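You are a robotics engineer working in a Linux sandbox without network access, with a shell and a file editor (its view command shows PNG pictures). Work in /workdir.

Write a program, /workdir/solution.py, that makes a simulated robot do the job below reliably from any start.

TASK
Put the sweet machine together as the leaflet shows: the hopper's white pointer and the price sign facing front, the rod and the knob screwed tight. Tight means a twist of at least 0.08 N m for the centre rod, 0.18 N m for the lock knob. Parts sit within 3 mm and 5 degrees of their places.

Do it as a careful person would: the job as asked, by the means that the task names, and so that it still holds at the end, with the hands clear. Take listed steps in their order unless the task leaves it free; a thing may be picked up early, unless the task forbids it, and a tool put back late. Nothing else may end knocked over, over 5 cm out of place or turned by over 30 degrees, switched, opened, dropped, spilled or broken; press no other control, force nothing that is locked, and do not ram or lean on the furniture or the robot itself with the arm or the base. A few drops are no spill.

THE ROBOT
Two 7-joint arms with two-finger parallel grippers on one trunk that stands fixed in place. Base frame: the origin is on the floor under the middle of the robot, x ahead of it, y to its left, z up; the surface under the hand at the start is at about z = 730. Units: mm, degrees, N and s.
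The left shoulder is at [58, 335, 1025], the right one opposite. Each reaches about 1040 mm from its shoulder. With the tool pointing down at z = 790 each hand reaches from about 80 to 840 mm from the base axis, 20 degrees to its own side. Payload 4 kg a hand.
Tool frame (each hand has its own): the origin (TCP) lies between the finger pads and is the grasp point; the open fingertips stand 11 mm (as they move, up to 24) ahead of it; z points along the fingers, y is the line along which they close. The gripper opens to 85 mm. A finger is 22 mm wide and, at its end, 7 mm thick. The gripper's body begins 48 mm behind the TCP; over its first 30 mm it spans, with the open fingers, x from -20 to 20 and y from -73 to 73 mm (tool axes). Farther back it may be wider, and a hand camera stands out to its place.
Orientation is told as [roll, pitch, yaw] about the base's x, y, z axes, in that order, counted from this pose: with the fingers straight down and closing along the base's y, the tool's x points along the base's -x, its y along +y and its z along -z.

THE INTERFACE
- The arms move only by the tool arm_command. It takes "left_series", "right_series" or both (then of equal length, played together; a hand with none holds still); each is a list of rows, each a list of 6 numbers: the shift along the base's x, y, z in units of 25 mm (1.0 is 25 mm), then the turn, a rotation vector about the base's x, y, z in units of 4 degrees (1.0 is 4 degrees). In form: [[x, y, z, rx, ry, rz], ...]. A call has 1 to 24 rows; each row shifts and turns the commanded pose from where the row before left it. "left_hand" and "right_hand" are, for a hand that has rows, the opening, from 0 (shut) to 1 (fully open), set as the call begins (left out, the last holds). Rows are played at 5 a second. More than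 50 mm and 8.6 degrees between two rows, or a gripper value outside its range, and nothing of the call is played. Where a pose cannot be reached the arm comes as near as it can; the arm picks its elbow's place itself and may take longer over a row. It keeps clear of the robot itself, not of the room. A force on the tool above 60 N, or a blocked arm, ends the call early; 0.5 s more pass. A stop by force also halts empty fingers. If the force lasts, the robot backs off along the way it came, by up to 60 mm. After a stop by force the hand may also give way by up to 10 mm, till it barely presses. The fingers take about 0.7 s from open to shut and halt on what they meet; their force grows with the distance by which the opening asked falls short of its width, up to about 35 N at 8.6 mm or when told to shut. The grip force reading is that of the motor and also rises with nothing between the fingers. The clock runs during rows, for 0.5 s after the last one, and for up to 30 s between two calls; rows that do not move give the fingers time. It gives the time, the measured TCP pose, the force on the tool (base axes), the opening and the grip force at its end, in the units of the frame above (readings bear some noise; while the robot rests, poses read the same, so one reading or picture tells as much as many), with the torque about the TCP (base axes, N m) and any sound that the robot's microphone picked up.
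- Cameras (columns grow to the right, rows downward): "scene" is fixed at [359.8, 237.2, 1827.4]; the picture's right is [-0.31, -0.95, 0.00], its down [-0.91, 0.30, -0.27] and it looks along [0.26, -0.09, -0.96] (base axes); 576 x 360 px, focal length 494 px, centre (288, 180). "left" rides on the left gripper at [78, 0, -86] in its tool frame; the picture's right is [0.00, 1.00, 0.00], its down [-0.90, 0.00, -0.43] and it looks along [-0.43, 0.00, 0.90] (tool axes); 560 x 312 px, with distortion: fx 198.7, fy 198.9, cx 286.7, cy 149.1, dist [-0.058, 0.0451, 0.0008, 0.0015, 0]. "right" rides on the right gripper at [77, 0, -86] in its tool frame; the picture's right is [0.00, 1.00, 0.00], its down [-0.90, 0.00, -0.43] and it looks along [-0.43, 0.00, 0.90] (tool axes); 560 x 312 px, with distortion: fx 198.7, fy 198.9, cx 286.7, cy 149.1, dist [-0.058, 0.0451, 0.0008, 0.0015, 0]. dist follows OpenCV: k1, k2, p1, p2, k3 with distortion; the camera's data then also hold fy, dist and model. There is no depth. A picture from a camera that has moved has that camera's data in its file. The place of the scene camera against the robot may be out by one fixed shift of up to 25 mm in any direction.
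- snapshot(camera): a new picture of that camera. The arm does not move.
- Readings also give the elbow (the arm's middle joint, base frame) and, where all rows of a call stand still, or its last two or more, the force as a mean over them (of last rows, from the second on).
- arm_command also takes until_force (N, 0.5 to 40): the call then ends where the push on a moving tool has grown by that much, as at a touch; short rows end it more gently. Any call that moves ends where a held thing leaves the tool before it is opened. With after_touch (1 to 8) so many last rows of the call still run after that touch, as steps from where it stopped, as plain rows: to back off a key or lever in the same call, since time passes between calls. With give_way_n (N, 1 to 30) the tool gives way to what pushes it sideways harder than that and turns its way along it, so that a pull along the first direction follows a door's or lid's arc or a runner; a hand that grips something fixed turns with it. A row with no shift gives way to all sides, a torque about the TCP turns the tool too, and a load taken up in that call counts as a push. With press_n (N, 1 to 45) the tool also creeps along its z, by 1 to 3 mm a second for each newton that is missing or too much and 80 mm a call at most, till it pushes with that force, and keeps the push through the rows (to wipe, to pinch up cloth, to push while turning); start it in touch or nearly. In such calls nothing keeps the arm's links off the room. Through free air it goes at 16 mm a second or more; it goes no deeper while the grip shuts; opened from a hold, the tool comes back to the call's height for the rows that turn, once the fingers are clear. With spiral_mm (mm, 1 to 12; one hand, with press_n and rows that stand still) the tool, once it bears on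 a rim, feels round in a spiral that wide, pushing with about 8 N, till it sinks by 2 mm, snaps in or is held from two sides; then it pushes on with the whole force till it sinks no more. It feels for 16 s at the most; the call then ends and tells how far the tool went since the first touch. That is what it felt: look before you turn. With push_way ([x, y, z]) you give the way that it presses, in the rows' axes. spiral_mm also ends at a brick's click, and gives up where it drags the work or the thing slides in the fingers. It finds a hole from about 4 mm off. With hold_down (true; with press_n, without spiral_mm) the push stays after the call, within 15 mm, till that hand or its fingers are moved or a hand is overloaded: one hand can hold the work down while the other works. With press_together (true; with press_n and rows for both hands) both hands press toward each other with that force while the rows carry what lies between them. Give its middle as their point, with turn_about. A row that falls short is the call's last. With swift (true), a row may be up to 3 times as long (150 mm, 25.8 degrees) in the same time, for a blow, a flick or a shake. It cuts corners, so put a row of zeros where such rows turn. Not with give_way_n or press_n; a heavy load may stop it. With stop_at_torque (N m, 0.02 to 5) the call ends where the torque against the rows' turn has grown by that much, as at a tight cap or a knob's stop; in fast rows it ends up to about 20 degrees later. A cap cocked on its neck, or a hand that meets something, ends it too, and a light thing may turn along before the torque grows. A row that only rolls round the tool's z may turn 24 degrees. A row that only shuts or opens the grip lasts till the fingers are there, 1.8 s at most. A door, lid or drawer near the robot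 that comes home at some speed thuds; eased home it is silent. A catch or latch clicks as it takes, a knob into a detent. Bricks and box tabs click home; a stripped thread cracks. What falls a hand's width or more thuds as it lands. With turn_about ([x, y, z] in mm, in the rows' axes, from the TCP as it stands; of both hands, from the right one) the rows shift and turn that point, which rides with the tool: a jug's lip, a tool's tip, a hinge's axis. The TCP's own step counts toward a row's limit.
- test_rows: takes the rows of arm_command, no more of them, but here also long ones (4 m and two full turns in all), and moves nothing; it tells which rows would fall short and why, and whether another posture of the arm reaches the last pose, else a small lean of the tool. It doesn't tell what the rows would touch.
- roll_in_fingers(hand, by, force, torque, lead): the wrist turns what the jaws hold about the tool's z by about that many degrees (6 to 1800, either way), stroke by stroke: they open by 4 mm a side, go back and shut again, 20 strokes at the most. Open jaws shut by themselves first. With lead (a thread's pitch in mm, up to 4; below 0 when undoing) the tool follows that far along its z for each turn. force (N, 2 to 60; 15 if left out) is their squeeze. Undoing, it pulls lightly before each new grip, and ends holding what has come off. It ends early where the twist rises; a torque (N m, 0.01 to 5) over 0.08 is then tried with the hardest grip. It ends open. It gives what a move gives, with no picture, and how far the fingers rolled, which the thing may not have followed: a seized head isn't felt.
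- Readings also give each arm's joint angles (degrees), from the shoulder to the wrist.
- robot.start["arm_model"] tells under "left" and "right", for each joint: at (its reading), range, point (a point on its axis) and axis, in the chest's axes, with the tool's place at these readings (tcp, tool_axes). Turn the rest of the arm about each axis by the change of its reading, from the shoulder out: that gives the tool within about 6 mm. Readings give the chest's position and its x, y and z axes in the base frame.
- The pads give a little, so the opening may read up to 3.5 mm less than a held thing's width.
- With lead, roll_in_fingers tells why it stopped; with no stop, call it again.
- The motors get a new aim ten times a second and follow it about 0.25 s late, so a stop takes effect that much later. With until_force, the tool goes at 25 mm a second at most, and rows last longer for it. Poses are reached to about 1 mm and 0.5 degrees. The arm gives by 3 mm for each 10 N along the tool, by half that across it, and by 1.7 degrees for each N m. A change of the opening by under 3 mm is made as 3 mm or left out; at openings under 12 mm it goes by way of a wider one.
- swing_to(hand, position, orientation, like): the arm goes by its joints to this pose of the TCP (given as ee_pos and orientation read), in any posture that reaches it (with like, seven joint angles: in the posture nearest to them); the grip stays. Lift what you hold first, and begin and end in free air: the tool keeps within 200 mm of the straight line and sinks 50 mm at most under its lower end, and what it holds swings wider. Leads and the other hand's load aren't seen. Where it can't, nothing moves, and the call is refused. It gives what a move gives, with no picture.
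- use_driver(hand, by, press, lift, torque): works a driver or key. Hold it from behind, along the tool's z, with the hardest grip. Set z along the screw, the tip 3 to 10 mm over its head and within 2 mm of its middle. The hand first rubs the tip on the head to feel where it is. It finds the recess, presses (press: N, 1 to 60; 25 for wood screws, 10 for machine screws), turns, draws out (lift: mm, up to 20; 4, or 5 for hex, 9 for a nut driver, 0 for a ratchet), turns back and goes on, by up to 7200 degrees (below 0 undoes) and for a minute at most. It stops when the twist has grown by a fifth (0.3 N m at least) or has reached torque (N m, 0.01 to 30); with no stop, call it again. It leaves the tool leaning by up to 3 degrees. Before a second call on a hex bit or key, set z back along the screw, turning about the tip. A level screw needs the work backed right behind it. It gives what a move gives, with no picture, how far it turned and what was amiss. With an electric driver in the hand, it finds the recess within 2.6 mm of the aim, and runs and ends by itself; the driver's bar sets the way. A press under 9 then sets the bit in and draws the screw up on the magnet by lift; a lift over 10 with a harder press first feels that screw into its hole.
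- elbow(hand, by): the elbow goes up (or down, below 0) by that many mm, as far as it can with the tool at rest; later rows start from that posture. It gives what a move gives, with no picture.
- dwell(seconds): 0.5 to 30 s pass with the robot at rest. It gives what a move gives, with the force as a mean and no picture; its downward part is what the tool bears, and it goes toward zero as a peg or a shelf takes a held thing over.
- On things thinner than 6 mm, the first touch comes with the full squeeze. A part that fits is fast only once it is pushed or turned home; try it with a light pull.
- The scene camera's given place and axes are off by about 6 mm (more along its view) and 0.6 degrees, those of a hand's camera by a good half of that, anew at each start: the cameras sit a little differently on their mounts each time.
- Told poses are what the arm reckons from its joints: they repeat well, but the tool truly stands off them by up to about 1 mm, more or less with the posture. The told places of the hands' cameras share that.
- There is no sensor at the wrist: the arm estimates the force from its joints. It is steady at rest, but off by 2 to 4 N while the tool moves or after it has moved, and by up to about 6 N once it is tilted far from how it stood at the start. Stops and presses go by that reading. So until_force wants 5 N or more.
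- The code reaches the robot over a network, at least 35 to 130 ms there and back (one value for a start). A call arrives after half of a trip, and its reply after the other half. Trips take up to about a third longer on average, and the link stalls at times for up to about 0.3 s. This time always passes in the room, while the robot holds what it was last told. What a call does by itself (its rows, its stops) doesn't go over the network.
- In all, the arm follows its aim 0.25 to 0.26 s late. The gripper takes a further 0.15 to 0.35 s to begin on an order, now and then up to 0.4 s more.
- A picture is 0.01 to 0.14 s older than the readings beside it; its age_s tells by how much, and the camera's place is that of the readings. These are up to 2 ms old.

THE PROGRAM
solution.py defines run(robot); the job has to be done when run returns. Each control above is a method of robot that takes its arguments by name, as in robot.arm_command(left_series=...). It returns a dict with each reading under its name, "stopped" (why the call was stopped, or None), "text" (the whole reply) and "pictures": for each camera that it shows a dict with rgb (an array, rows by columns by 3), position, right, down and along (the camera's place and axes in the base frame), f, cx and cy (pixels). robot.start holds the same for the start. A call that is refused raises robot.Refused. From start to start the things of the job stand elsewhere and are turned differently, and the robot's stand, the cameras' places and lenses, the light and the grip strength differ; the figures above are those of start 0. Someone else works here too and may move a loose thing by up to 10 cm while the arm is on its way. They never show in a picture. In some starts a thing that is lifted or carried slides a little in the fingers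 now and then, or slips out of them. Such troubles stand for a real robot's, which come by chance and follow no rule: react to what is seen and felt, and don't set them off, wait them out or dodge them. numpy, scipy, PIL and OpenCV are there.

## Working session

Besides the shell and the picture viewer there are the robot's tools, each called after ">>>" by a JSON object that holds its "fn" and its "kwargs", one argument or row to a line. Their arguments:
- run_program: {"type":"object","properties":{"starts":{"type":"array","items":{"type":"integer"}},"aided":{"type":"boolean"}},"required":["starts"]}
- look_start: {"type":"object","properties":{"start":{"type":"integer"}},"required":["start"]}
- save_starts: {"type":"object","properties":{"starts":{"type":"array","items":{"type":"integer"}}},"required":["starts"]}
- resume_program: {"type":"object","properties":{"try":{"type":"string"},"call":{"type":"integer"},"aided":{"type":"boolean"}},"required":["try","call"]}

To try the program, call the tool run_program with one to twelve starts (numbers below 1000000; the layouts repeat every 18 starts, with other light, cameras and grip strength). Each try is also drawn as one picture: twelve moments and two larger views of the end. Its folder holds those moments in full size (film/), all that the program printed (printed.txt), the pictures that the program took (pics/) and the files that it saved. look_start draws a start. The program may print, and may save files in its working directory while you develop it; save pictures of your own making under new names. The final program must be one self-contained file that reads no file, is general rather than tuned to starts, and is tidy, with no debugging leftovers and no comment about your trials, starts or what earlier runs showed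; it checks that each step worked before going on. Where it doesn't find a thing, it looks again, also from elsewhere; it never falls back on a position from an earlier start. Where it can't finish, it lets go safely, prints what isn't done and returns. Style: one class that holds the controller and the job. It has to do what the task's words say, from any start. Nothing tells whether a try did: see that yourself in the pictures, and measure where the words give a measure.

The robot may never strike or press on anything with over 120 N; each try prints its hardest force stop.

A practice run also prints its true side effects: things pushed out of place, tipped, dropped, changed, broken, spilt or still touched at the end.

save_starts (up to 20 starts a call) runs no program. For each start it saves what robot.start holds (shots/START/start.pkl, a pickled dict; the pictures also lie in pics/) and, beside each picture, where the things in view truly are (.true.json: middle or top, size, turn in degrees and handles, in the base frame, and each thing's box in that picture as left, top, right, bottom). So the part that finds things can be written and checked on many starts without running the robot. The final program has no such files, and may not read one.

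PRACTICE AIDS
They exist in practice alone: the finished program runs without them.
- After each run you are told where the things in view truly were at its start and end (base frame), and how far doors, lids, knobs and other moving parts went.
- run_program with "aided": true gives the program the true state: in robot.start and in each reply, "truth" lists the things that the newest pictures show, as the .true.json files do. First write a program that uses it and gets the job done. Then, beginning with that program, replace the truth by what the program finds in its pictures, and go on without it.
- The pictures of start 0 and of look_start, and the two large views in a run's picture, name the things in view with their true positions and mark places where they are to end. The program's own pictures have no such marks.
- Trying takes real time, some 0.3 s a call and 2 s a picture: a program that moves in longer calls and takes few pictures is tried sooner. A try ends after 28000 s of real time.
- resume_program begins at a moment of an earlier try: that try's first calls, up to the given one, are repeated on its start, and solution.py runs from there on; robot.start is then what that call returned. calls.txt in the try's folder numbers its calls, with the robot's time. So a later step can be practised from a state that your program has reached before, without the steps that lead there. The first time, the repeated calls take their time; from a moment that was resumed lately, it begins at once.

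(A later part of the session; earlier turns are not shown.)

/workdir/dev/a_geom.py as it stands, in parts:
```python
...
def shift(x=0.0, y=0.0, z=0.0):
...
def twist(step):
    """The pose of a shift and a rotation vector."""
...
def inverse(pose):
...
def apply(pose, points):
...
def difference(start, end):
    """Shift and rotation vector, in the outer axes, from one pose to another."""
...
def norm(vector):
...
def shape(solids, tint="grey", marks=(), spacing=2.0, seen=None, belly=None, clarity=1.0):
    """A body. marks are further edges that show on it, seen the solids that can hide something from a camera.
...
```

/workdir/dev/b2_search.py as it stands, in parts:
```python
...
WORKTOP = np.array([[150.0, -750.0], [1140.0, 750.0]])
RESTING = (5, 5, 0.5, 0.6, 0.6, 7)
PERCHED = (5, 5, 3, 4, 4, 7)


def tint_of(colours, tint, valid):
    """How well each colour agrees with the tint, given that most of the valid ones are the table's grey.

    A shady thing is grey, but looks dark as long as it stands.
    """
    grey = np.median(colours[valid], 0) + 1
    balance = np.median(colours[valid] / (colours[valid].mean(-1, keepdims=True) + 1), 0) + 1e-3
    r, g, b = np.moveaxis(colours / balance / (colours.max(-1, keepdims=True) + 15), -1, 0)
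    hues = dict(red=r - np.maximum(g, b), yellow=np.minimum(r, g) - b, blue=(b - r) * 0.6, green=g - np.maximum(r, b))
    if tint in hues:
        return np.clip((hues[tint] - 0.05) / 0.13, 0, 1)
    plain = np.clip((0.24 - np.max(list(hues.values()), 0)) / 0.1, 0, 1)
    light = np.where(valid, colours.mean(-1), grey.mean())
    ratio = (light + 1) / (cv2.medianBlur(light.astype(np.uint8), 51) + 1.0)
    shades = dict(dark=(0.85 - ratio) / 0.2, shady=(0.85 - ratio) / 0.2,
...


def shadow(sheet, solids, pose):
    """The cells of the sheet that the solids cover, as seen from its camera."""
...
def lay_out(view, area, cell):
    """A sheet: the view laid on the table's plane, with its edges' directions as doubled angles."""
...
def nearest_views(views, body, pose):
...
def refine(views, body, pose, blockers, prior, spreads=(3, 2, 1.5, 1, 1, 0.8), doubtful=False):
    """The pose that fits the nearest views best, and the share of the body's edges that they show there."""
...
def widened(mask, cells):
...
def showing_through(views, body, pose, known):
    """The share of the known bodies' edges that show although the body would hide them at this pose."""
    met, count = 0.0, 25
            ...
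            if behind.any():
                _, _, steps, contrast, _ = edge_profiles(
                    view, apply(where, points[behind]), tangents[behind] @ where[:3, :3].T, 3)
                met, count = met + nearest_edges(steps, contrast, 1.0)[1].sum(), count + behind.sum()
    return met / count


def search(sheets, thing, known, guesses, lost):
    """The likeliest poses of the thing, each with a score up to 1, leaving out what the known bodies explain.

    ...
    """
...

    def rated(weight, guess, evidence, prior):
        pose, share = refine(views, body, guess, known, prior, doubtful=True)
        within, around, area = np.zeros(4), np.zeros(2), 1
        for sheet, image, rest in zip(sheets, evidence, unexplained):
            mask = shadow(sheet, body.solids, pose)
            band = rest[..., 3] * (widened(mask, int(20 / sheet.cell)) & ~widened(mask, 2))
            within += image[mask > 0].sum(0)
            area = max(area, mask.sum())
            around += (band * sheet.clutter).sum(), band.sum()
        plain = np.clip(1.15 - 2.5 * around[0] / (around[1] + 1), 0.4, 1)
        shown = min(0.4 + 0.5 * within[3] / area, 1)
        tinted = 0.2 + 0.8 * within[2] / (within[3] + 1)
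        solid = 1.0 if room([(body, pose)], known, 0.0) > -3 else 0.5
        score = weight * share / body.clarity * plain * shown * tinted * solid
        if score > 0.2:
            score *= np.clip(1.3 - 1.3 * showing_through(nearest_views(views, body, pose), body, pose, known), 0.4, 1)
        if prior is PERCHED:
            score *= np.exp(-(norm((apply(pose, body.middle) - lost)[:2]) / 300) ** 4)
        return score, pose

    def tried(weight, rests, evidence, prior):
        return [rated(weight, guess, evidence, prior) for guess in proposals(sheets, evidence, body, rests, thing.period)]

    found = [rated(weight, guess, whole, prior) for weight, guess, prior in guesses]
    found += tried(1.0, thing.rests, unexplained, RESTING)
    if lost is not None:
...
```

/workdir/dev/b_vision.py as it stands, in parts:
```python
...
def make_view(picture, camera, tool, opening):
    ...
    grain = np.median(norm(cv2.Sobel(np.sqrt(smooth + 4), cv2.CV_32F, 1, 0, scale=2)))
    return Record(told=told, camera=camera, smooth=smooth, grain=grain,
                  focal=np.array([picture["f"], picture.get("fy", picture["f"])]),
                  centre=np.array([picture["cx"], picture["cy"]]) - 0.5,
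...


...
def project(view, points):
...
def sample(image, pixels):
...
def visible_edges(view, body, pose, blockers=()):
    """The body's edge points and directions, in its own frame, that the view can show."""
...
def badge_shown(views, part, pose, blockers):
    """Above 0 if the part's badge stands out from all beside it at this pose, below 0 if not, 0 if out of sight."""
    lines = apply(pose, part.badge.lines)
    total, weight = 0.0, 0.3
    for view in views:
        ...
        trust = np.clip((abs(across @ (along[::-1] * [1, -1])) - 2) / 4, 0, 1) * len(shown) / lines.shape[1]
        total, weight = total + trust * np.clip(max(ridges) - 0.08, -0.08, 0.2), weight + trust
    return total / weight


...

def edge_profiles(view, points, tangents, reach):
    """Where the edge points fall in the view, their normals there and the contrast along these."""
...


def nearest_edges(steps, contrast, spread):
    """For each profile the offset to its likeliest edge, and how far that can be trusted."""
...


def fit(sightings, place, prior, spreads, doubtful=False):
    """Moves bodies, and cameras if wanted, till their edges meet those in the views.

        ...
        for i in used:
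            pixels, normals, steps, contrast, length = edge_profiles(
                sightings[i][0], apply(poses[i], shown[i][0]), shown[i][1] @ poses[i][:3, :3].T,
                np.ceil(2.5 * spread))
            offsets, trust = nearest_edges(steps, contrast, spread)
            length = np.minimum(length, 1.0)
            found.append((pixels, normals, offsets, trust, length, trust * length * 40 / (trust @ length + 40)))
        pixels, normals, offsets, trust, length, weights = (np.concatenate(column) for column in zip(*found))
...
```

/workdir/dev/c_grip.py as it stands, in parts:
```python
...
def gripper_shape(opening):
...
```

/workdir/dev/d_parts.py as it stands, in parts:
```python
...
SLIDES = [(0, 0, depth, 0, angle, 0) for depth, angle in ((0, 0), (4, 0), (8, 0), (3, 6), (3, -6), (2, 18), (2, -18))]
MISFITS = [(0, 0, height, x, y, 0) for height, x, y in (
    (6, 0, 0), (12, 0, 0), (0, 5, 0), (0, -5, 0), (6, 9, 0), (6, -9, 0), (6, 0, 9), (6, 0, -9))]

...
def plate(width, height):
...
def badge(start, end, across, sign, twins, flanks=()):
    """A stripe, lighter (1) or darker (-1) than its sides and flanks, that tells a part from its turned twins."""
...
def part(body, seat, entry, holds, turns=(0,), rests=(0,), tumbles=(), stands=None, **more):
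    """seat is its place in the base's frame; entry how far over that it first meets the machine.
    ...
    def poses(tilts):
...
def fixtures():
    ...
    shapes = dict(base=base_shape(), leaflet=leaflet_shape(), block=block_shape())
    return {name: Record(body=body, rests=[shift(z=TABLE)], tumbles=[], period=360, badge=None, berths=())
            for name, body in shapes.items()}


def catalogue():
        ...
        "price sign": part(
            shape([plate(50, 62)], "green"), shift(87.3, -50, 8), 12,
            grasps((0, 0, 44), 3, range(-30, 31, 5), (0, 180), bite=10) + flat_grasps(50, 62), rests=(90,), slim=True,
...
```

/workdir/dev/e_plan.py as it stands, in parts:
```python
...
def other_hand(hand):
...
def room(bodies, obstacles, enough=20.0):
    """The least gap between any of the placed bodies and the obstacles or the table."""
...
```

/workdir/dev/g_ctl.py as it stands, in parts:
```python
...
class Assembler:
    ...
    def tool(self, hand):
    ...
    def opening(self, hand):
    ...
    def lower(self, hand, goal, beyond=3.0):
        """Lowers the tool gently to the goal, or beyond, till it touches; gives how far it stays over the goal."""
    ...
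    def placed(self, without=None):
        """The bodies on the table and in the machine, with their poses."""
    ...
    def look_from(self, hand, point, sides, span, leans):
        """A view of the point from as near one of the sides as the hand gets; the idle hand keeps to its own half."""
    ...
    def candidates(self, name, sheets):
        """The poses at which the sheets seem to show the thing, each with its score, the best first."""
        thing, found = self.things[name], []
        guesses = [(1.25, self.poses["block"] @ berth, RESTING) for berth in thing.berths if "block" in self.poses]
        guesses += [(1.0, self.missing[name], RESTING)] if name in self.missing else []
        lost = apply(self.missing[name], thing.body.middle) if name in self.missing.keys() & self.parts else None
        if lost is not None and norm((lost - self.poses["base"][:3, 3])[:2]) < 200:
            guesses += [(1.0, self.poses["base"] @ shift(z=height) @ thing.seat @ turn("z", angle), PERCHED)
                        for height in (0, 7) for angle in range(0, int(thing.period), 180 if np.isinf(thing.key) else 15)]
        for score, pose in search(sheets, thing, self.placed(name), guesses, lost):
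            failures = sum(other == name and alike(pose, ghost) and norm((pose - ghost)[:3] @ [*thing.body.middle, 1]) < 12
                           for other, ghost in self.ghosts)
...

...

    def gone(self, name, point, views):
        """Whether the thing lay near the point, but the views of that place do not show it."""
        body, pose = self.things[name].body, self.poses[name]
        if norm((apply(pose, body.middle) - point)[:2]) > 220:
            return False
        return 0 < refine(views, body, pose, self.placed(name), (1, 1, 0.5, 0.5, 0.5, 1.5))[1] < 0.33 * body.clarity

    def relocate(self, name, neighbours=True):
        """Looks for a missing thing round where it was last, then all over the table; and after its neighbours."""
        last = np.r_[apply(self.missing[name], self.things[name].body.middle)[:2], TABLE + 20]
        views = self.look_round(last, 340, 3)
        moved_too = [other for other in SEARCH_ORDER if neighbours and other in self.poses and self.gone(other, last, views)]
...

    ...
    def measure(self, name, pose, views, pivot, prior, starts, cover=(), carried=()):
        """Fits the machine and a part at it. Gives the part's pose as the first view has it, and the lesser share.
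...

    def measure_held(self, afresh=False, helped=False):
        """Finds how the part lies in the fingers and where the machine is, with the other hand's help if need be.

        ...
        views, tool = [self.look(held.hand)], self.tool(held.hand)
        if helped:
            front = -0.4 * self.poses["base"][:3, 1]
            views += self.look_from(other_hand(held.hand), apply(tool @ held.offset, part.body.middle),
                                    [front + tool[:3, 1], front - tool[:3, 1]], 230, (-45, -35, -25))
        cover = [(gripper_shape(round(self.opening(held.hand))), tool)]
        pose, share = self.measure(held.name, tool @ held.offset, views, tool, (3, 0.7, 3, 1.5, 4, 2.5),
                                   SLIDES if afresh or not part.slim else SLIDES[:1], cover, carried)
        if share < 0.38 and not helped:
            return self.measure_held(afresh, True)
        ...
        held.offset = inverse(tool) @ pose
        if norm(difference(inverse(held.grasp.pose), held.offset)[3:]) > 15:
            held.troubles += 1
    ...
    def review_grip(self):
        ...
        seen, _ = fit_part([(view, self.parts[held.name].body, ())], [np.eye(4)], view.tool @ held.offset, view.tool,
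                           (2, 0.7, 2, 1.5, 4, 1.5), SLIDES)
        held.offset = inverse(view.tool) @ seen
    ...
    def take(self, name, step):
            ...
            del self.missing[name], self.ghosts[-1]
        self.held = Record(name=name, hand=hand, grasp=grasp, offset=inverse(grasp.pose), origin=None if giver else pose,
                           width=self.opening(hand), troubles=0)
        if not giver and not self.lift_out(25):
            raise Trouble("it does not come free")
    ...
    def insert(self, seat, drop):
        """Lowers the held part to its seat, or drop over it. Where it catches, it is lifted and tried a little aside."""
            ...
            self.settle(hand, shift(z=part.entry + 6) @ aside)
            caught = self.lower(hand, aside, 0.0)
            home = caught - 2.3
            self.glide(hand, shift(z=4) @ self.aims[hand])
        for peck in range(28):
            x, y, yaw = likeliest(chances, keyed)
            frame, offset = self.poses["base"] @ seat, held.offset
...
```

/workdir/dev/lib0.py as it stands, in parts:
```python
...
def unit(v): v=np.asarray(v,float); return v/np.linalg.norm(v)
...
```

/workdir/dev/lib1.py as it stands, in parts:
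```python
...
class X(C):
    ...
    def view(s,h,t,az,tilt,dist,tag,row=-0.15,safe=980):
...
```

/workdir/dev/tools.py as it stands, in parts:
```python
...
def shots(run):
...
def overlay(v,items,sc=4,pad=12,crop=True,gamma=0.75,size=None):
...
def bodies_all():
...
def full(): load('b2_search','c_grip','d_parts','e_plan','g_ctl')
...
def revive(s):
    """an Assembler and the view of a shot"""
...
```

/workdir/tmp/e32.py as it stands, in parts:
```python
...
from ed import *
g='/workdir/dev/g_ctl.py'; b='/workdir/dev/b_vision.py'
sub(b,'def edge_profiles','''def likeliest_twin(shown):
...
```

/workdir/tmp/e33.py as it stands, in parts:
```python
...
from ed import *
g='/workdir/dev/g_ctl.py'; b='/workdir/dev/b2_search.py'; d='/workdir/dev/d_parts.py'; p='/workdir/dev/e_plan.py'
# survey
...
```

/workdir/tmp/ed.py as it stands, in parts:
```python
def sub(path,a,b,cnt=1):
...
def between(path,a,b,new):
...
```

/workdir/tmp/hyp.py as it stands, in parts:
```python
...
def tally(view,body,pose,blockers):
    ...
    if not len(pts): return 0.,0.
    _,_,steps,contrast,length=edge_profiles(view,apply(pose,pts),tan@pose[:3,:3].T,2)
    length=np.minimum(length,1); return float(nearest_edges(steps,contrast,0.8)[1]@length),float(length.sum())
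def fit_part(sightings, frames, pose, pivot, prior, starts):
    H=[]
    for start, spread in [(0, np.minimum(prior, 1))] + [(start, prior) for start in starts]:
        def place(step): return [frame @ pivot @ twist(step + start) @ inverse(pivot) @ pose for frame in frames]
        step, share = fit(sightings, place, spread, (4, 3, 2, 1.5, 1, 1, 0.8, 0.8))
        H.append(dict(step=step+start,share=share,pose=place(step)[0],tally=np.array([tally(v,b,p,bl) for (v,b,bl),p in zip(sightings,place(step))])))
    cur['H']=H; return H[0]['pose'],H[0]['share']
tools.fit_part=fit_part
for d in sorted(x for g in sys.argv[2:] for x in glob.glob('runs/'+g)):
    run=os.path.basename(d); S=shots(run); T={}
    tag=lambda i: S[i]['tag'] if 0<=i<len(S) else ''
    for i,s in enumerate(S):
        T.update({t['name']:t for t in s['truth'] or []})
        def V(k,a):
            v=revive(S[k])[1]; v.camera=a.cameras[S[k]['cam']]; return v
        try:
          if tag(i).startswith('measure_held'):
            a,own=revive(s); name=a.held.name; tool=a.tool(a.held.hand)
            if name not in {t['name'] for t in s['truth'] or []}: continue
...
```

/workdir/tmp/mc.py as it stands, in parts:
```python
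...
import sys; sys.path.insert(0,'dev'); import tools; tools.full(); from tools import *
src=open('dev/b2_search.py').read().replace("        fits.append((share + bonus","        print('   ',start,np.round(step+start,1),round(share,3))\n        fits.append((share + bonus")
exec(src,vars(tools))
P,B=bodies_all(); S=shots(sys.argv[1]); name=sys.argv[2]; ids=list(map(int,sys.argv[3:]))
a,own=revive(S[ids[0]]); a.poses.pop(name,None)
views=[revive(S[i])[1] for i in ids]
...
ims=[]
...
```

```bash
cd /workdir; export OMP_NUM_THREADS=1; cat > tmp/e40.py <<'E'
import sys; sys.path.insert(0,'tmp'); from ed import *
V,S,G,D='dev/b_vision.py','dev/b2_search.py','dev/g_ctl.py','dev/d_parts.py'
sub(V,'''    return Record(told=told, camera=camera, smooth=smooth, grain=grain,
''','''    green = np.maximum(smooth[..., 1] - smooth[..., ::2].max(-1), 0)
    green = cv2.merge([cv2.morphologyEx(green, cv2.MORPH_CLOSE, np.ones((7, 7))) + 60] * 3)
    return Record(told=told, camera=camera, smooth=smooth, green=green, grain=grain,
''')
between(V,'def edge_profiles(','def nearest_edges(','''def edge_profiles(view, body, pose, points, tangents, reach):
    """Where the body's edge points fall in the view, their normals there and the contrast along these.

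    The green sign is looked for by its colour alone, since its print has edges too.
    """
    pixels = project(view, apply(pose, points))
    along = project(view, apply(pose, points + tangents * 0.5)) - pixels
    length, along = np.minimum(norm(along), 1.0), unit(along)
    normals = along[:, ::-1] * [1, -1]
    steps = np.arange(-reach - 0.5, reach + 0.51, 0.5)
    lines = pixels[:, None] + steps[:, None] * normals[:, None]
    image = view.green if body.tint == "green" else view.smooth
    colours = sum(sample(image, lines + side * along[:, None]) for side in (-1, 0, 1)) / 3
    contrast = norm(colours[:, 2:] - colours[:, :-2]) * 8 / np.sqrt(colours.mean((1, 2)) + 4)[:, None]
    return pixels, normals, steps[1:-1], contrast / (view.grain + 0.5), length


''')
sub(V,'''def fit(sightings,''','''def edges_met(view, body, pose, blockers):
    """How much of the body's edges the view shows at this pose, and how much it could."""
    points, tangents = visible_edges(view, body, pose, blockers)
    if not len(points):
        return 0.0, 0.0
    _, _, steps, contrast, length = edge_profiles(view, body, pose, points, tangents, 2)
    return nearest_edges(steps, contrast, 0.8)[1] @ length, length.sum()


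def fit(sightings,''')
sub(V,'''            pixels, normals, steps, contrast, length = edge_profiles(
                sightings[i][0], apply(poses[i], shown[i][0]), shown[i][1] @ poses[i][:3, :3].T,
                np.ceil(2.5 * spread))
            offsets, trust = nearest_edges(steps, contrast, spread)
            length = np.minimum(length, 1.0)
''','''            pixels, normals, steps, contrast, length = edge_profiles(
                *sightings[i][:2], poses[i], *shown[i], np.ceil(2.5 * spread))
            offsets, trust = nearest_edges(steps, contrast, spread)
''')
sub(V,'''    """Above 0 if the part's badge stands out from all beside it at this pose, below 0 if not, 0 if out of sight."""
    lines = apply(pose, part.badge.lines)
''','''    """Above 0 if the part's badge stands out from all beside it at this pose; below 0 if an upright part lacks it."""
    lines, lacking = apply(pose, part.badge.lines), -0.08 * (abs(pose[2, 2]) > 0.95)
''')
sub(V,"np.clip(max(ridges) - 0.08, -0.08, 0.2)","np.clip(max(ridges) - 0.08, lacking, 0.2)")
sub(S,'''                _, _, steps, contrast, _ = edge_profiles(
                    view, apply(where, points[behind]), tangents[behind] @ where[:3, :3].T, 3)
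''','''                _, _, steps, contrast, _ = edge_profiles(view, other, where, points[behind], tangents[behind], 3)
''')
s=open(S).read(); i=s.index('def fit_part(')
open(S,'w').write(s[:i]+'''def fit_part(sightings, frames, pose, pivot, prior, starts):
    """The pose that fits best, and its share: near the given one, unless one of the starts leads to a clearly better.

    starts are steps about the pivot. frames take a pose from the first view's reckoning to that of each view.
    """
    fits, tallies, doubts = [], [], []
    for start, spread, doubt in [(0, np.minimum(prior, 1), 0)] + [(start, prior, 0.05) for start in starts]:
        def place(step):
            return [frame @ pivot @ twist(step + start) @ inverse(pivot) @ pose for frame in frames]

        step, share = fit(sightings, place, spread, (4, 3, 2, 1.5, 1, 1, 0.8, 0.8))
        fits.append((place(step)[0], share))
        tallies.append([edges_met(view, body, there, cover) for (view, body, cover), there in zip(sightings, place(step))])
        doubts.append(doubt + min(abs((step + start)[0]) + norm((step + start)[3:]), 15) / 100)
    met, total = np.moveaxis(tallies, -1, 0)
    weights = 1 / (total.max(0) + 40)
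    return fits[np.argmax((met - 0.2 * total) @ weights / (total.max(0) @ weights + 1e-9) - doubts)]
''')
sub(S,'''def search(sheets,''','''def running_on(views, body, pose, known):
    """The share of the body's edges that show one length farther on as well, as the table's edge would."""
    size = body.high - body.low
    tallies = np.array([[edges_met(view, body, pose @ shift(*way * size * (size == size.max())), known) for view in views]
                        for way in (-1, 1)]).sum(1)
    return (tallies[:, 0] / (tallies[:, 1] + 10)).max()


def search(sheets,''')
sub(S,'''            score *= np.clip(1.3 - 1.3 * showing_through(nearest_views(views, body, pose), body, pose, known), 0.4, 1)
''','''            near = nearest_views(views, body, pose)
            score *= np.clip(1.3 - 1.3 * showing_through(near, body, pose, known), 0.4, 1)
            score *= np.clip(1.5 - running_on(near, body, pose, known) / share, 0.4, 1) if thing.slim else 1
''')
sub(D,'period=360, badge=None, berths=())','period=360, badge=None, berths=(), slim=False)')
sub(D,'''    (6, 0, 0), (12, 0, 0), (0, 5, 0), (0, -5, 0), (6, 9, 0), (6, -9, 0), (6, 0, 9), (6, 0, -9))]''','''    (6, 0, 0), (12, 0, 0), (0, 5, 0), (0, -5, 0), (6, 9, 0), (6, -9, 0), (6, 0, 9), (6, 0, -9), (6, 0, 16), (6, 0, -16))]''')
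sub(G,'''        guesses = [(1.25, self.poses["block"] @ berth, RESTING) for berth in thing.berths if "block" in self.poses]
        guesses += [(1.0, self.missing[name], RESTING)] if name in self.missing else []
        lost = apply(self.missing[name], thing.body.middle) if name in self.missing.keys() & self.parts else None
''','''        lost = apply(self.missing[name], thing.body.middle) if name in self.missing.keys() & self.parts else None
        guesses = [(1.25 - abs(x) / 200, self.poses["block"] @ shift(x) @ berth, RESTING)
                   for berth in thing.berths if "block" in self.poses
                   for x in ((0, -14, 14, -28, 28) if len(thing.berths) > 1 else (0,))]
        guesses += [(1.0, self.missing[name], RESTING)] if name in self.missing else []
''')
between(G,'    def gone(','    def relocate(','''    def gone(self, name, point, views):
        """Whether the thing lay near the point, but the views of that place show it shifted or not at all."""
        body, pose, others = self.things[name].body, self.poses[name], self.placed(name)
        if norm((apply(pose, body.middle) - point)[:2]) > 220:
            return False
        _, share = refine(views, body, pose, others, (1, 1, 0.5, 0.5, 0.5, 1.5))
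        seen, better = refine(views, body, pose, others, RESTING, (5, 4, 3, 2, 1.5, 1, 1, 0.8))
        shifted = better > share - 0.03 and norm((seen - pose)[:3] @ [*body.middle, 1]) > 3.5
        return share > 0 and (shifted or share < 0.33 * body.clarity)

''')
sub(G,'''        if helped:
            front = -0.4 * self.poses["base"][:3, 1]
            views += self.look_from(other_hand(held.hand), apply(tool @ held.offset, part.body.middle),
                                    [front + tool[:3, 1], front - tool[:3, 1]], 230, (-45, -35, -25))
        cover = [(gripper_shape(round(self.opening(held.hand))), tool)]
        pose, share = self.measure(held.name, tool @ held.offset, views, tool, (3, 0.7, 3, 1.5, 4, 2.5),
                                   SLIDES if afresh or not part.slim else SLIDES[:1], cover, carried)
''','''        sides = [way * tool[:3, 1] - 0.4 * self.poses["base"][:3, 1] for way in (-1, 1)]
        for span, leans in ((230, (-45, -35, -25)), (260, (-20, -10))):
            if helped and len(views) == 1:
                views += self.look_from(other_hand(held.hand), apply(tool @ held.offset, part.body.middle), sides, span, leans)
        cover = [(gripper_shape(round(self.opening(held.hand))), tool)]
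        pose, share = self.measure(held.name, tool @ held.offset, views, tool, (3, 0.7, 3, 1.5, 4, 2.5),
                                   self.slides() if afresh or not part.slim else SLIDES[:1], cover, carried)
''')
sub(G,'''    def measure_held(self,''','''    def slides(self):
        """How the held part may have moved in the fingers, the way back to the planned grasp included."""
        return SLIDES + [difference(np.eye(4), inverse(self.held.offset @ self.held.grasp.pose))]

    def measure_held(self,''')
sub(G,"(2, 0.7, 2, 1.5, 4, 1.5), SLIDES)","(2, 0.7, 2, 1.5, 4, 1.5), self.slides())")
sub(G,'''held.offset)[3:]) > 15:''','''held.offset)[3:]) > 18:''')
sub(G,'''        self.held = Record(name=name, hand=hand, grasp=grasp, offset=inverse(grasp.pose), origin=None if giver else pose,
                           width=self.opening(hand), troubles=0)
''','''        self.held = Record(name=name, hand=hand, grasp=grasp, origin=None if giver else pose, width=self.opening(hand),
                           offset=inverse(step.approach if grasp.width > 20 else grasp.pose), troubles=0)
''')
E
cat tmp/ed.py; python tmp/e40.py; sed -i 's/_,_,steps,contrast,length=edge_profiles(view,apply(pose,pts),tan@pose\[:3,:3\].T,2)/_,_,steps,contrast,length=edge_profiles(view,body,pose,pts,tan,2)/' tmp/hyp.py; grep -n "cants\|CANTS" dev/e_plan.py; grep -h -A1 "MEASURE centre rod\|MEASURE lock knob" runs/02[34]*/log.txt | grep LOWER | awk '{printf "%s:%s ", $2, $5}'
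```

```text
def sub(path,a,b,cnt=1):
    s=open(path).read(); assert a in s,(path,a); open(path,'w').write(s.replace(a,b) if cnt==0 else s.replace(a,b,cnt))
def between(path,a,b,new):
    s=open(path).read(); i=s.index(a); j=s.index(b,i+1) if b else len(s); open(path,'w').write(s[:i]+new+s[j:])
6:CANTS = np.array([0, -8, 8, -15, 15])  # how far the fingers may be askew on a part at the end of the reach
231:    canted = np.array([shift(z=abs(angle) / 3) @ tools[0] @ turn("x", angle) for angle in CANTS])
233:    cants = (costs + CANTS[:, None] ** 2 / 7).argmin(0) * [not grasp.slack for _, grasp in ways]
234:    tools[0] = canted[cants, range(len(ways))]
246:    taking[0] += CANTS[cants] ** 2 / 7
```

```bash
cd /workdir; export OMP_NUM_THREADS=1; for r in runs/02[134]*; do grep -E "LOWER (centre|lock)|MEASURE (centre|lock)" $r/log.txt | awk '/MEASURE/{f=1;next} f{printf "%s:%s ", substr($2,1,1), $5; f=0}'; done; echo; (python tmp/reg.py h "023*" "024*" > tmp/a.txt 2>&1) & (python tmp/reg.py c "023*" "024*" "021*" > tmp/b.txt 2>&1); wait; cat tmp/a.txt tmp/b.txt; sed -i 's/^src=open.*/src=open("dev\/b2_search.py").read().replace("        return score, pose\\n\\n    def tried","        if DBG and score>0.2: print(f\x27   w{weight} share {share:.2f} plain {plain:.2f} shown {shown:.2f} tint {tinted:.2f} solid {solid} -> {score:.2f}\x27,np.int32(apply(pose,body.middle)))\\n        return score, pose\\n\\n    def tried")/' tmp/s1.py; python tmp/s1.py | head -40
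```

```text
c:6.7 c:9.0 c:9.0 l:9.6 c:10.0 l:14.0 c:9.1 l:10.3 c:9.3 l:10.7 c:9.9 l:10.2 c:9.8 l:10.1 c:9.4 l:10.5 c:2.3 c:9.5 l:10.3 
023 20 73 coin plat H step [-0.2 -0.3  0.7  0.1 -0.4  0.3] err [-0.7  1.3 -0.8] -180 0/179 
023 23 51 coin box  step [ 7.1 -0.1  0.2  0.3 -9.8  1.3] err [11.3  1.1 -6.5] -1 9/29 
024 26 49 chute pla H step [ 1.7  0.6  1.8 -3.  -1.   1.7] err [-0.2 -0.7  0.7] -4 3/6 
024 26 53 chute pla H step [-0.2 -0.2  0.1 -0.8  0.1 -0.3] err [-0.1 -0.2  0.4] -4 1/3 
024 26 57 chute pla H step [-0.1 -0.1  0.1 -0.5  0.5 -0.6] err [-0.2 -0.1  0.5] -3 1/2 
024 26 70 chute pla H step [ 0.4  1.   3.6 -2.6 -0.9  2.2] err [ 0.3 -1.6  1.3] -4 3/6 
134 [1.03 2.1  0.04] [138.31 281.56   6.  ]
023 20 77 coin plat views 4 asked 4 ok False true [0.9 0.5 0. ] 179
024 23 91 coin plat views 4 asked 4 ok False true [  13.3 -103.6  -63. ] 90
024 27 65 price sig views 4 asked 1 ok True true [ 2.8 -0.6  5. ] 15
024 38 83 coin plat views 4 asked 4 ok True true [-0.1 -0.5  0. ] 1
130 [0.02 0.02 0.01] [3 2 1]
024_start28 (65, 66, 67) [547.0, -275.0, 768.0]
   w1.18 share 0.51 plain 1.00 shown 1.00 tint 0.79 solid 1.0 -> 0.33 [ 548 -275  767]
   w1.1099999999999999 share 0.51 plain 1.00 shown 1.00 tint 0.79 solid 1.0 -> 0.33 [ 547 -275  767]
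[(np.float64(0.33), [547, -275, 767]), (np.float64(0.33), [548, -275, 767]), (np.float64(0.18), [548, -275, 767])]
024_start28 (68, 69, 70) [547.0, -275.0, 768.0]
   w1.1099999999999999 share 0.55 plain 1.00 shown 1.00 tint 0.82 solid 1.0 -> 0.40 [ 548 -275  767]
[(np.float64(0.4), [548, -275, 767]), (np.float64(0.19), [548, -275, 767]), (np.float64(0.11), [551, -301, 767])]
024_start26 (84, 85, 86) [482.0, -457.0, 768.0]
   w1.25 share 0.56 plain 1.00 shown 1.00 tint 0.76 solid 1.0 -> 0.31 [ 479 -457  767]
   w1.18 share 0.55 plain 1.00 shown 1.00 tint 0.77 solid 1.0 -> 0.30 [ 479 -457  767]
   w1.0 share 0.55 plain 1.00 shown 1.00 tint 0.75 solid 1.0 -> 0.23 [ 481 -457  767]
[(np.float64(0.31), [479, -457, 767]), (np.float64(0.3), [479, -457, 767]), (np.float64(0.23), [481, -457, 767])]
024_start26 (87, 88, 89) [482.0, -457.0, 768.0]
   w1.25 share 0.54 plain 1.00 shown 1.00 tint 0.81 solid 1.0 -> 0.49 [ 480 -457  767]
   w1.18 share 0.52 plain 1.00 shown 1.00 tint 0.82 solid 1.0 -> 0.50 [ 480 -457  767]
   w1.0 share 0.55 plain 1.00 shown 1.00 tint 0.79 solid 1.0 -> 0.34 [ 481 -457  768]
[(np.float64(0.5), [480, -457, 767]), (np.float64(0.49), [480, -457, 767]), (np.float64(0.34), [481, -457, 768])]
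```

```bash
cd /workdir; export OMP_NUM_THREADS=1; sed -i 's/^src=open.*/src=open("dev\/b2_search.py").read().replace("        doubts.append(","        print(\x27   \x27,np.round(step+start,1),round(share,3),np.round(tallies[-1]).ravel())\\n        doubts.append(")/' tmp/mc.py tmp/mh.py; cat >> tmp/mc.py <<'E'
for v in views[:]:
    v.rgb=np.uint8(np.clip((v.green-60)*4,0,255)); im=overlay(v,[(B[name],pose,a.placed(name))],size=370,pad=20)
    o=np.zeros((372,372,3),np.uint8); o[:im.shape[0],:im.shape[1]]=im[:372,:372]; ims.append(o)
cv2.imwrite('tmp/o.png',np.hstack(ims))
E
python tmp/mc.py 024_start27 "price sign" 65 66
```

```text
    [ 0.3 -0.1  1.3 -0.   0.2 -0.3] 0.361 [25. 62. 12. 39.]
    [ 1.  -0.1  5.4  0.1  3.6  0.2] 0.339 [24. 60. 14. 49.]
    [1.3 0.9 9.3 1.2 5.7 0.1] 0.356 [25. 61. 15. 56.]
    [0.7 0.9 2.3 1.  2.4 0.2] 0.394 [26. 52. 14. 47.]
    [ 0.7 -0.9  2.8 -0.8  2.5 -0.1] 0.402 [26. 52. 15. 47.]
    [0.4 1.5 4.4 1.7 2.1 0.2] 0.397 [26. 52. 14. 48.]
    [ 1.  -1.4  5.3 -1.2  3.9  0.3] 0.38 [24. 54. 14. 49.]
    [-1.3  0.8  7.9  0.9 10.5  0.3] 0.454 [27. 61. 25. 54.]
    [ 0.3 -0.   6.   0.2 -7.5 -0.6] 0.378 [23. 52. 13. 49.]
    [-2.6  0.9  8.   1.  12.1  0.4] 0.503 [27. 61. 31. 54.]
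    [  0.9   0.5   7.1   0.8 -14.1   0.2] 0.298 [18. 41. 11. 52.]
```

View /workdir/tmp/o.png

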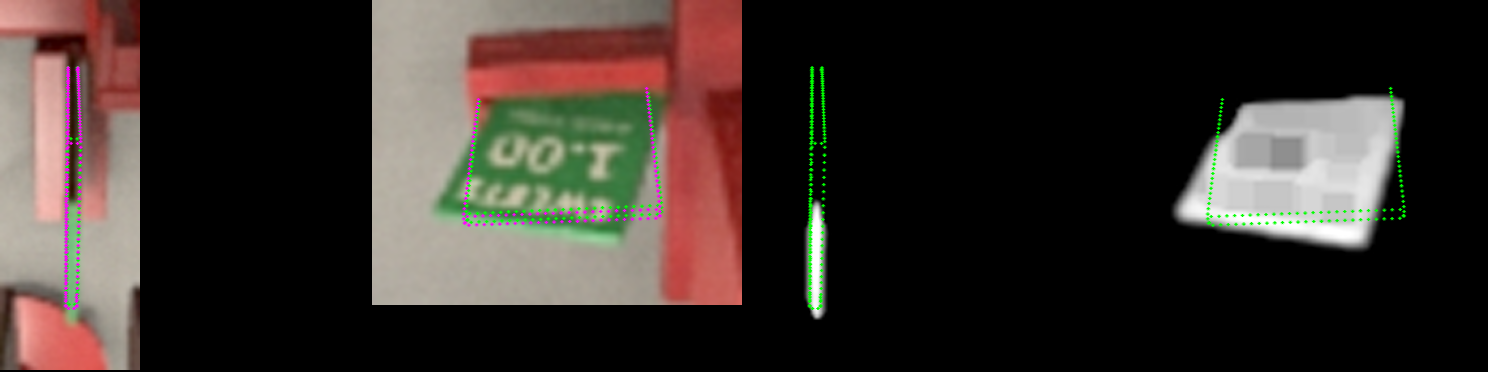

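```bash
cd /workdir; export OMP_NUM_THREADS=1; cat > tmp/e41.py <<'E'
import sys; sys.path.insert(0,'tmp'); from ed import *
V,S,G,D='dev/b_vision.py','dev/b2_search.py','dev/g_ctl.py','dev/d_parts.py'
sub(S,'def fit_part(sightings, frames, pose, pivot, prior, starts):','def fit_part(sightings, frames, pose, pivot, prior, starts, gripped=True):')
sub(S,'''to that of each view.
''','''to that of each view.
    A gripped part slides more readily than it swings.
''')
sub(S,"min(abs((step + start)[0]) + norm((step + start)[3:]), 15) / 100)","gripped * min(abs((step + start)[0]) + norm((step + start)[3:]), 15) / 100)")
sub(G,"fit_part(sightings, frames, pose, pivot, prior, starts)","fit_part(sightings, frames, pose, pivot, prior, starts, bool(self.held))")
sub(S,"running_on(near, body, pose, known) / share, 0.4, 1) if thing.slim else 1","running_on(near, body, pose, known) / share, 0.4, 1) if thing.slim and pose[2, 2] < 0.9 else 1")
sub(D,'shape([plate(50, 62)], "green")','shape([plate(50, 62)], "green", clarity=0.7)')
sub(G,'''            caught = self.lower(hand, aside, 0.0)
''','''            caught = self.lower(hand, aside, 0.0)
            if abs(caught - part.entry) > 2.5:
                held.offset = inverse(aside) @ shift(z=part.entry - caught) @ aside @ held.offset
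                caught = part.entry
''')
E
python tmp/e41.py; cat > tmp/sv.py <<'E'
"""survey replay for some things: sv.py "names" RUNGLOB..."""
import sys,glob,os; sys.path.insert(0,'dev'); import tools; tools.full(); from tools import *
P,B=bodies_all()
for d in sorted(x for g in sys.argv[2:] for x in glob.glob('runs/'+g)):
    run=os.path.basename(d); S=shots(run); T={}
    ids=[i for i,s in enumerate(S[:14]) if s['tag'].startswith(('survey','scan<survey'))]
    k=next((i for i,s in enumerate(S) if s['tag'].startswith('take')),None)
    if k is None: continue
    for s in S[:k]: T.update({t['name']:t for t in s['truth'] or []})
    a=revive(S[k])[0]; a.ghosts=[]; V=[revive(S[i])[1] for i in ids]
    for v,i in zip(V,ids): v.camera=a.cameras[S[i]['cam']]
    sheets=[lay_out(v,WORKTOP,3.0) for v in V]; out=[]
    for name in sys.argv[1].split(','):
        f=a.candidates(name,sheets); c=T[name]['centre']; good=[norm(apply(p,B[name].middle)-c)<12 for _,p in f]
        out.append(f"{name[:6]} {max([s for (s,_),g in zip(f,good) if g],default=0):.2f}/{max([s for (s,_),g in zip(f,good) if not g],default=0):.2f}")
    print(run[:3],run[9:],*out,flush=True)
E
(python tmp/sv.py "centre rod,price sign,chute plate,coin plate" "023*" "024*" > tmp/a.txt 2>&1) & (python tmp/reg.py c "023*" "024*" "021*" > tmp/b.txt 2>&1; python tmp/s1.py | grep "^\[" >> tmp/b.txt); wait; cat tmp/a.txt tmp/b.txt; for r in runs/02[34]*; do grep -m1 "CAND centre" $r/log.txt | cut -c18-90; done
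```

```text
023 20 centre 0.40/0.27 price  0.60/0.38 chute  0.68/0.19 coin p 0.72/0.32
023 21 centre 0.37/0.27 price  0.38/0.47 chute  0.64/0.24 coin p 0.59/0.36
023 23 centre 0.40/0.26 price  0.44/0.45 chute  0.58/0.19 coin p 0.68/0.24
023 24 centre 0.46/0.28 price  0.39/0.13 chute  0.57/0.20 coin p 0.58/0.27
023 25 centre 0.43/0.29 price  0.51/0.20 chute  0.68/0.23 coin p 0.46/0.27
024 22 centre 0.34/0.30 price  0.43/0.39 chute  0.71/0.22 coin p 0.76/0.00
024 23 centre 0.37/0.23 price  0.45/0.47 chute  0.60/0.19 coin p 0.68/0.26
024 26 centre 0.50/0.28 price  0.46/0.17 chute  0.61/0.22 coin p 0.52/0.27
024 27 centre 0.41/0.31 price  0.47/0.38 chute  0.60/0.20 coin p 0.36/0.27
024 28 centre 0.38/0.23 price  0.59/0.30 chute  0.64/0.29 coin p 0.79/0.00
024 38 centre 0.43/0.28 price  0.57/0.30 chute  0.66/0.28 coin p 0.81/0.30
023 20 77 coin plat views 4 asked 4 ok False true [0.9 0.5 0. ] 179
023 21 96 coin plat views 1 asked 4 ok True true [ 1.2 -0.7  0. ] 1
024 23 91 coin plat views 4 asked 4 ok False true [  13.3 -103.6  -63. ] 90
024 27 65 price sig views 4 asked 4 ok False true [ 2.8 -0.6  5. ] 15
024 38 83 coin plat views 4 asked 4 ok True true [-0.1 -0.5  0. ] 1
130 [0.04 0.02 0.  ] [5 3 0]
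[(np.float64(0.53), [548, -275, 767]), (np.float64(0.49), [547, -275, 767]), (np.float64(0.2), [548, -275, 767])]
[(np.float64(0.6), [548, -275, 767]), (np.float64(0.3), [549, -284, 767]), (np.float64(0.23), [548, -275, 767])]
[(np.float64(0.68), [479, -457, 767]), (np.float64(0.65), [479, -457, 767]), (np.float64(0.56), [481, -457, 767])]
[(np.float64(0.78), [480, -457, 767]), (np.float64(0.72), [480, -457, 767]), (np.float64(0.62), [481, -457, 768])]
 [(0.39, [506, -303, 788], 0), (0.38, [982, -358, 737], 90), (0.37, [982,
 [(0.37, [730, -360, 789], 0), (0.33, [939, -532, 737], 90), (0.33, [953,
 [(0.4, [602, -301, 789], 0), (0.32, [945, -482, 737], 90), (0.3, [890, -
 [(0.46, [612, -456, 788], 0), (0.29, [789, -630, 737], 90), (0.28, [637,
 [(0.43, [551, -464, 789], 0), (0.41, [981, -421, 737], 90), (0.4, [981, 
 [(0.34, [635, -395, 789], 0), (0.3, [615, 12, 737], 90), (0.29, [663, 8,
 [(0.37, [602, -300, 789], 0), (0.31, [940, -481, 737], 90), (0.3, [909, 
 [(0.5, [539, -464, 789], 0), (0.32, [975, -506, 737], 90), (0.31, [675, 
 [(0.41, [701, -309, 789], 0), (0.31, [687, 147, 737], 90), (0.3, [679, 1
 [(0.38, [602, -296, 789], 0), (0.32, [802, -480, 737], 90), (0.32, [832,
 [(0.42, [507, -304, 789], 0), (0.3, [982, -295, 737], 90), (0.3, [358, -
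```

```bash
cd /workdir; export OMP_NUM_THREADS=1; awk '/decide<survey centre/{f=1} f{print} /DECIDE centre/{exit}' runs/024_start22/log.txt | grep -E "PIC|CAND|DECIDE" | sed 's/, /,/g' | cut -c1-150; for r in runs/02[34]*; do awk '/decide<survey centre/{f=1} f&&/CAND/{printf "%s ", substr($0,19,28)} /DECIDE centre/{print "";exit}' $r/log.txt | sed 's/, /,/g'; done; sed -i 's/^    print(run\[:3\]/    if os.environ.get("V"): print([(round(float(s),2),np.int32(apply(p,B[name].middle)-c).tolist(),round(float(p[2,2]),1)) for s,p in f[:5]])\n    print(run[:3]/' tmp/sv.py; V=1 python tmp/sv.py "price sign" "023*t2[13]" "024*t22"
```

```text
  PIC 26 right look_round<decide<survey centre rod
  PIC 27 right look_round<decide<survey centre rod
  PIC 28 right look_round<decide<survey centre rod
  CAND centre rod [(0.39,[635,-396,789],0),(0.31,[745,-351,737],90),(0.3,[744,-331,737],90),(0.27,[751,-368,737],90)]
  PIC 29 right look_round<decide<survey centre rod
  PIC 30 right look_round<decide<survey centre rod
  PIC 31 right look_round<decide<survey centre rod
  CAND centre rod [(0.35,[618,6,737],90),(0.33,[646,10,737],90),(0.32,[635,4,737],90),(0.31,[662,3,737],90)]
  PIC 32 right look_round<decide<survey centre rod
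  PIC 33 right look_round<decide<survey centre rod
  PIC 34 right look_round<decide<survey centre rod
  CAND centre rod [(0.41,[854,-583,737],90),(0.34,[742,-583,737],90),(0.33,[755,-583,737],90),(0.31,[759,-585,737],90)]
DECIDE centre rod True err [218.5,-187.9,-51.7] dyaw -0 tilt 90/0
[(0.5,[507,-303,788],0),[(0.21,[947,-319,737],90 [(0.31,[356,-486,737],90 
[(0.41,[731,-360,789],0) [(0.38,[976,-533,737],90 [(0.27,[872,-148,737],90 
[(0.47,[603,-300,789],0) [(0.35,[991,-481,737],90 [(0.35,[949,-482,737],90 
[(0.45,[612,-456,789],0) [(0.33,[724,-634,737],90 [(0.34,[622,-57,737],90) 
[(0.52,[551,-464,789],0) [(0.21,[947,-388,737],90 [(0.32,[527,715,736],90) 
[(0.39,[635,-396,789],0) [(0.35,[618,6,737],90), [(0.41,[854,-583,737],90 
[(0.46,[603,-300,789],0) [(0.39,[958,-481,737],90 [(0.28,[811,-480,737],90 

[(0.53,[702,-309,789],0) 
[(0.43,[602,-296,789],0) [(0.31,[863,-484,737],90 [(0.27,[806,-484,737],90 
[(0.46,[507,-304,789],0) [(0.37,[961,-346,737],90 [(0.39,[420,-486,737],90 
[(0.47, [54, -357, -36], 0.0), (0.47, [60, -335, -36], 0.0), (0.47, [54, -359, -36], -0.0), (0.45, [54, -359, -36], 0.0), (0.43, [95, -335, -36], 0.0)]
023 21 price  0.38/0.47
[(0.45, [133, -378, -36], -0.0), (0.45, [139, -386, -36], 0.0), (0.44, [139, -387, -36], -0.0), (0.44, [-1, 1, 0], 1.0), (0.43, [133, -380, -36], 0.0)]
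023 23 price  0.44/0.45
[(0.43, [0, 0, 0], 1.0), (0.41, [0, 0, 0], 1.0), (0.39, [41, -321, -36], -0.0), (0.39, [41, -321, -36], 0.0), (0.38, [47, -316, -36], 0.0)]
024 22 price  0.43/0.39
```

```bash
cd /workdir; export OMP_NUM_THREADS=1; cat > tmp/e42.py <<'E'
import sys; sys.path.insert(0,'tmp'); from ed import *
V,S,G,D='dev/b_vision.py','dev/b2_search.py','dev/g_ctl.py','dev/d_parts.py'
between(S,'    def rated(','    def tried(','''    def rated(weight, guess, evidence, prior):
        pose, share = refine(views, body, guess, known, prior, doubtful=True)
        within, around, area = np.zeros(4), np.array([0, 0, 1.0]), 1
        for sheet, image, rest in zip(sheets, evidence, unexplained):
            mask = shadow(sheet, body.solids, pose)
            band = widened(mask, int(20 / sheet.cell)) & ~widened(mask, 2)
            within += image[mask > 0].sum(0)
            around += rest[band, 3] @ sheet.clutter[band], *rest[band, 2:].sum(0)
            area = max(area, mask.sum())
        clutter, spill, _ = around / around[2]
        plain = np.clip(1.15 - 2.5 * clutter, 0.4, 1) * np.clip(1.1 - 2 * spill * (body.tint in HUES), 0.3, 1)
        shown = min(0.4 + 0.5 * within[3] / area, 1)
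        tinted = 0.2 + 0.8 * within[2] / (within[3] + 1)
        solid = 1.0 if room([(body, pose)], known, 0.0) > -3 else 0.5
        score = weight * share / body.clarity * plain * shown * tinted * solid
        if score > 0.2:
            near = nearest_views(views, body, pose)
            score *= np.clip(1.3 - 1.3 * showing_through(near, body, pose, known), 0.4, 1)
            if thing.slim and pose[2, 2] < 0.9:
                score *= np.clip(1.5 - running_on(near, body, pose, known) / share, 0.4, 1)
        if prior is PERCHED:
            score *= np.exp(-(norm((apply(pose, body.middle) - lost)[:2]) / 300) ** 4)
        return score, pose

''')
sub(S,'''PERCHED = (5, 5, 3, 4, 4, 7)
''','''PERCHED = (5, 5, 3, 4, 4, 7)
HUES = ("red", "yellow", "blue", "green")
''')
sub(S,'''    hues = dict(red=r - np.maximum(g, b), yellow=np.minimum(r, g) - b, blue=(b - r) * 0.6, green=g - np.maximum(r, b))
    if tint in hues:
        return np.clip((hues[tint] - 0.05) / 0.13, 0, 1)
    plain = np.clip((0.24 - np.max(list(hues.values()), 0)) / 0.1, 0, 1)
''','''    hues = [r - np.maximum(g, b), np.minimum(r, g) - b, (b - r) * 0.6, g - np.maximum(r, b)]
    if tint in HUES:
        return np.clip((hues[HUES.index(tint)] - 0.05) / 0.13, 0, 1)
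    plain = np.clip((0.24 - np.max(hues, 0)) / 0.1, 0, 1)
''')
sub(G,'''        guesses = [(1.25 - abs(x) / 200, self''','''        guesses = [((1.6 if lost is None else 1.25) - abs(x) / 200, self''')
E
python tmp/e42.py; N="block,domed lid,catch dish,stirrer,small ring,coin plate,centre rod,price sign"; (python tmp/sv.py "$N" "023*" > tmp/a.txt 2>&1) & (python tmp/sv.py "$N" "024*" > tmp/b.txt 2>&1); wait; cat tmp/a.txt tmp/b.txt
```

```text
Traceback (most recent call last):
  File "/workdir/tmp/sv.py", line 14, in <module>
    f=a.candidates(name,sheets); c=T[name]['centre']; good=[norm(apply(p,B[name].middle)-c)<12 for _,p in f]
                                   ~^^^^^^
KeyError: 'block'
Traceback (most recent call last):
  File "/workdir/tmp/sv.py", line 14, in <module>
    f=a.candidates(name,sheets); c=T[name]['centre']; good=[norm(apply(p,B[name].middle)-c)<12 for _,p in f]
                                   ~^^^^^^
KeyError: 'block'
```

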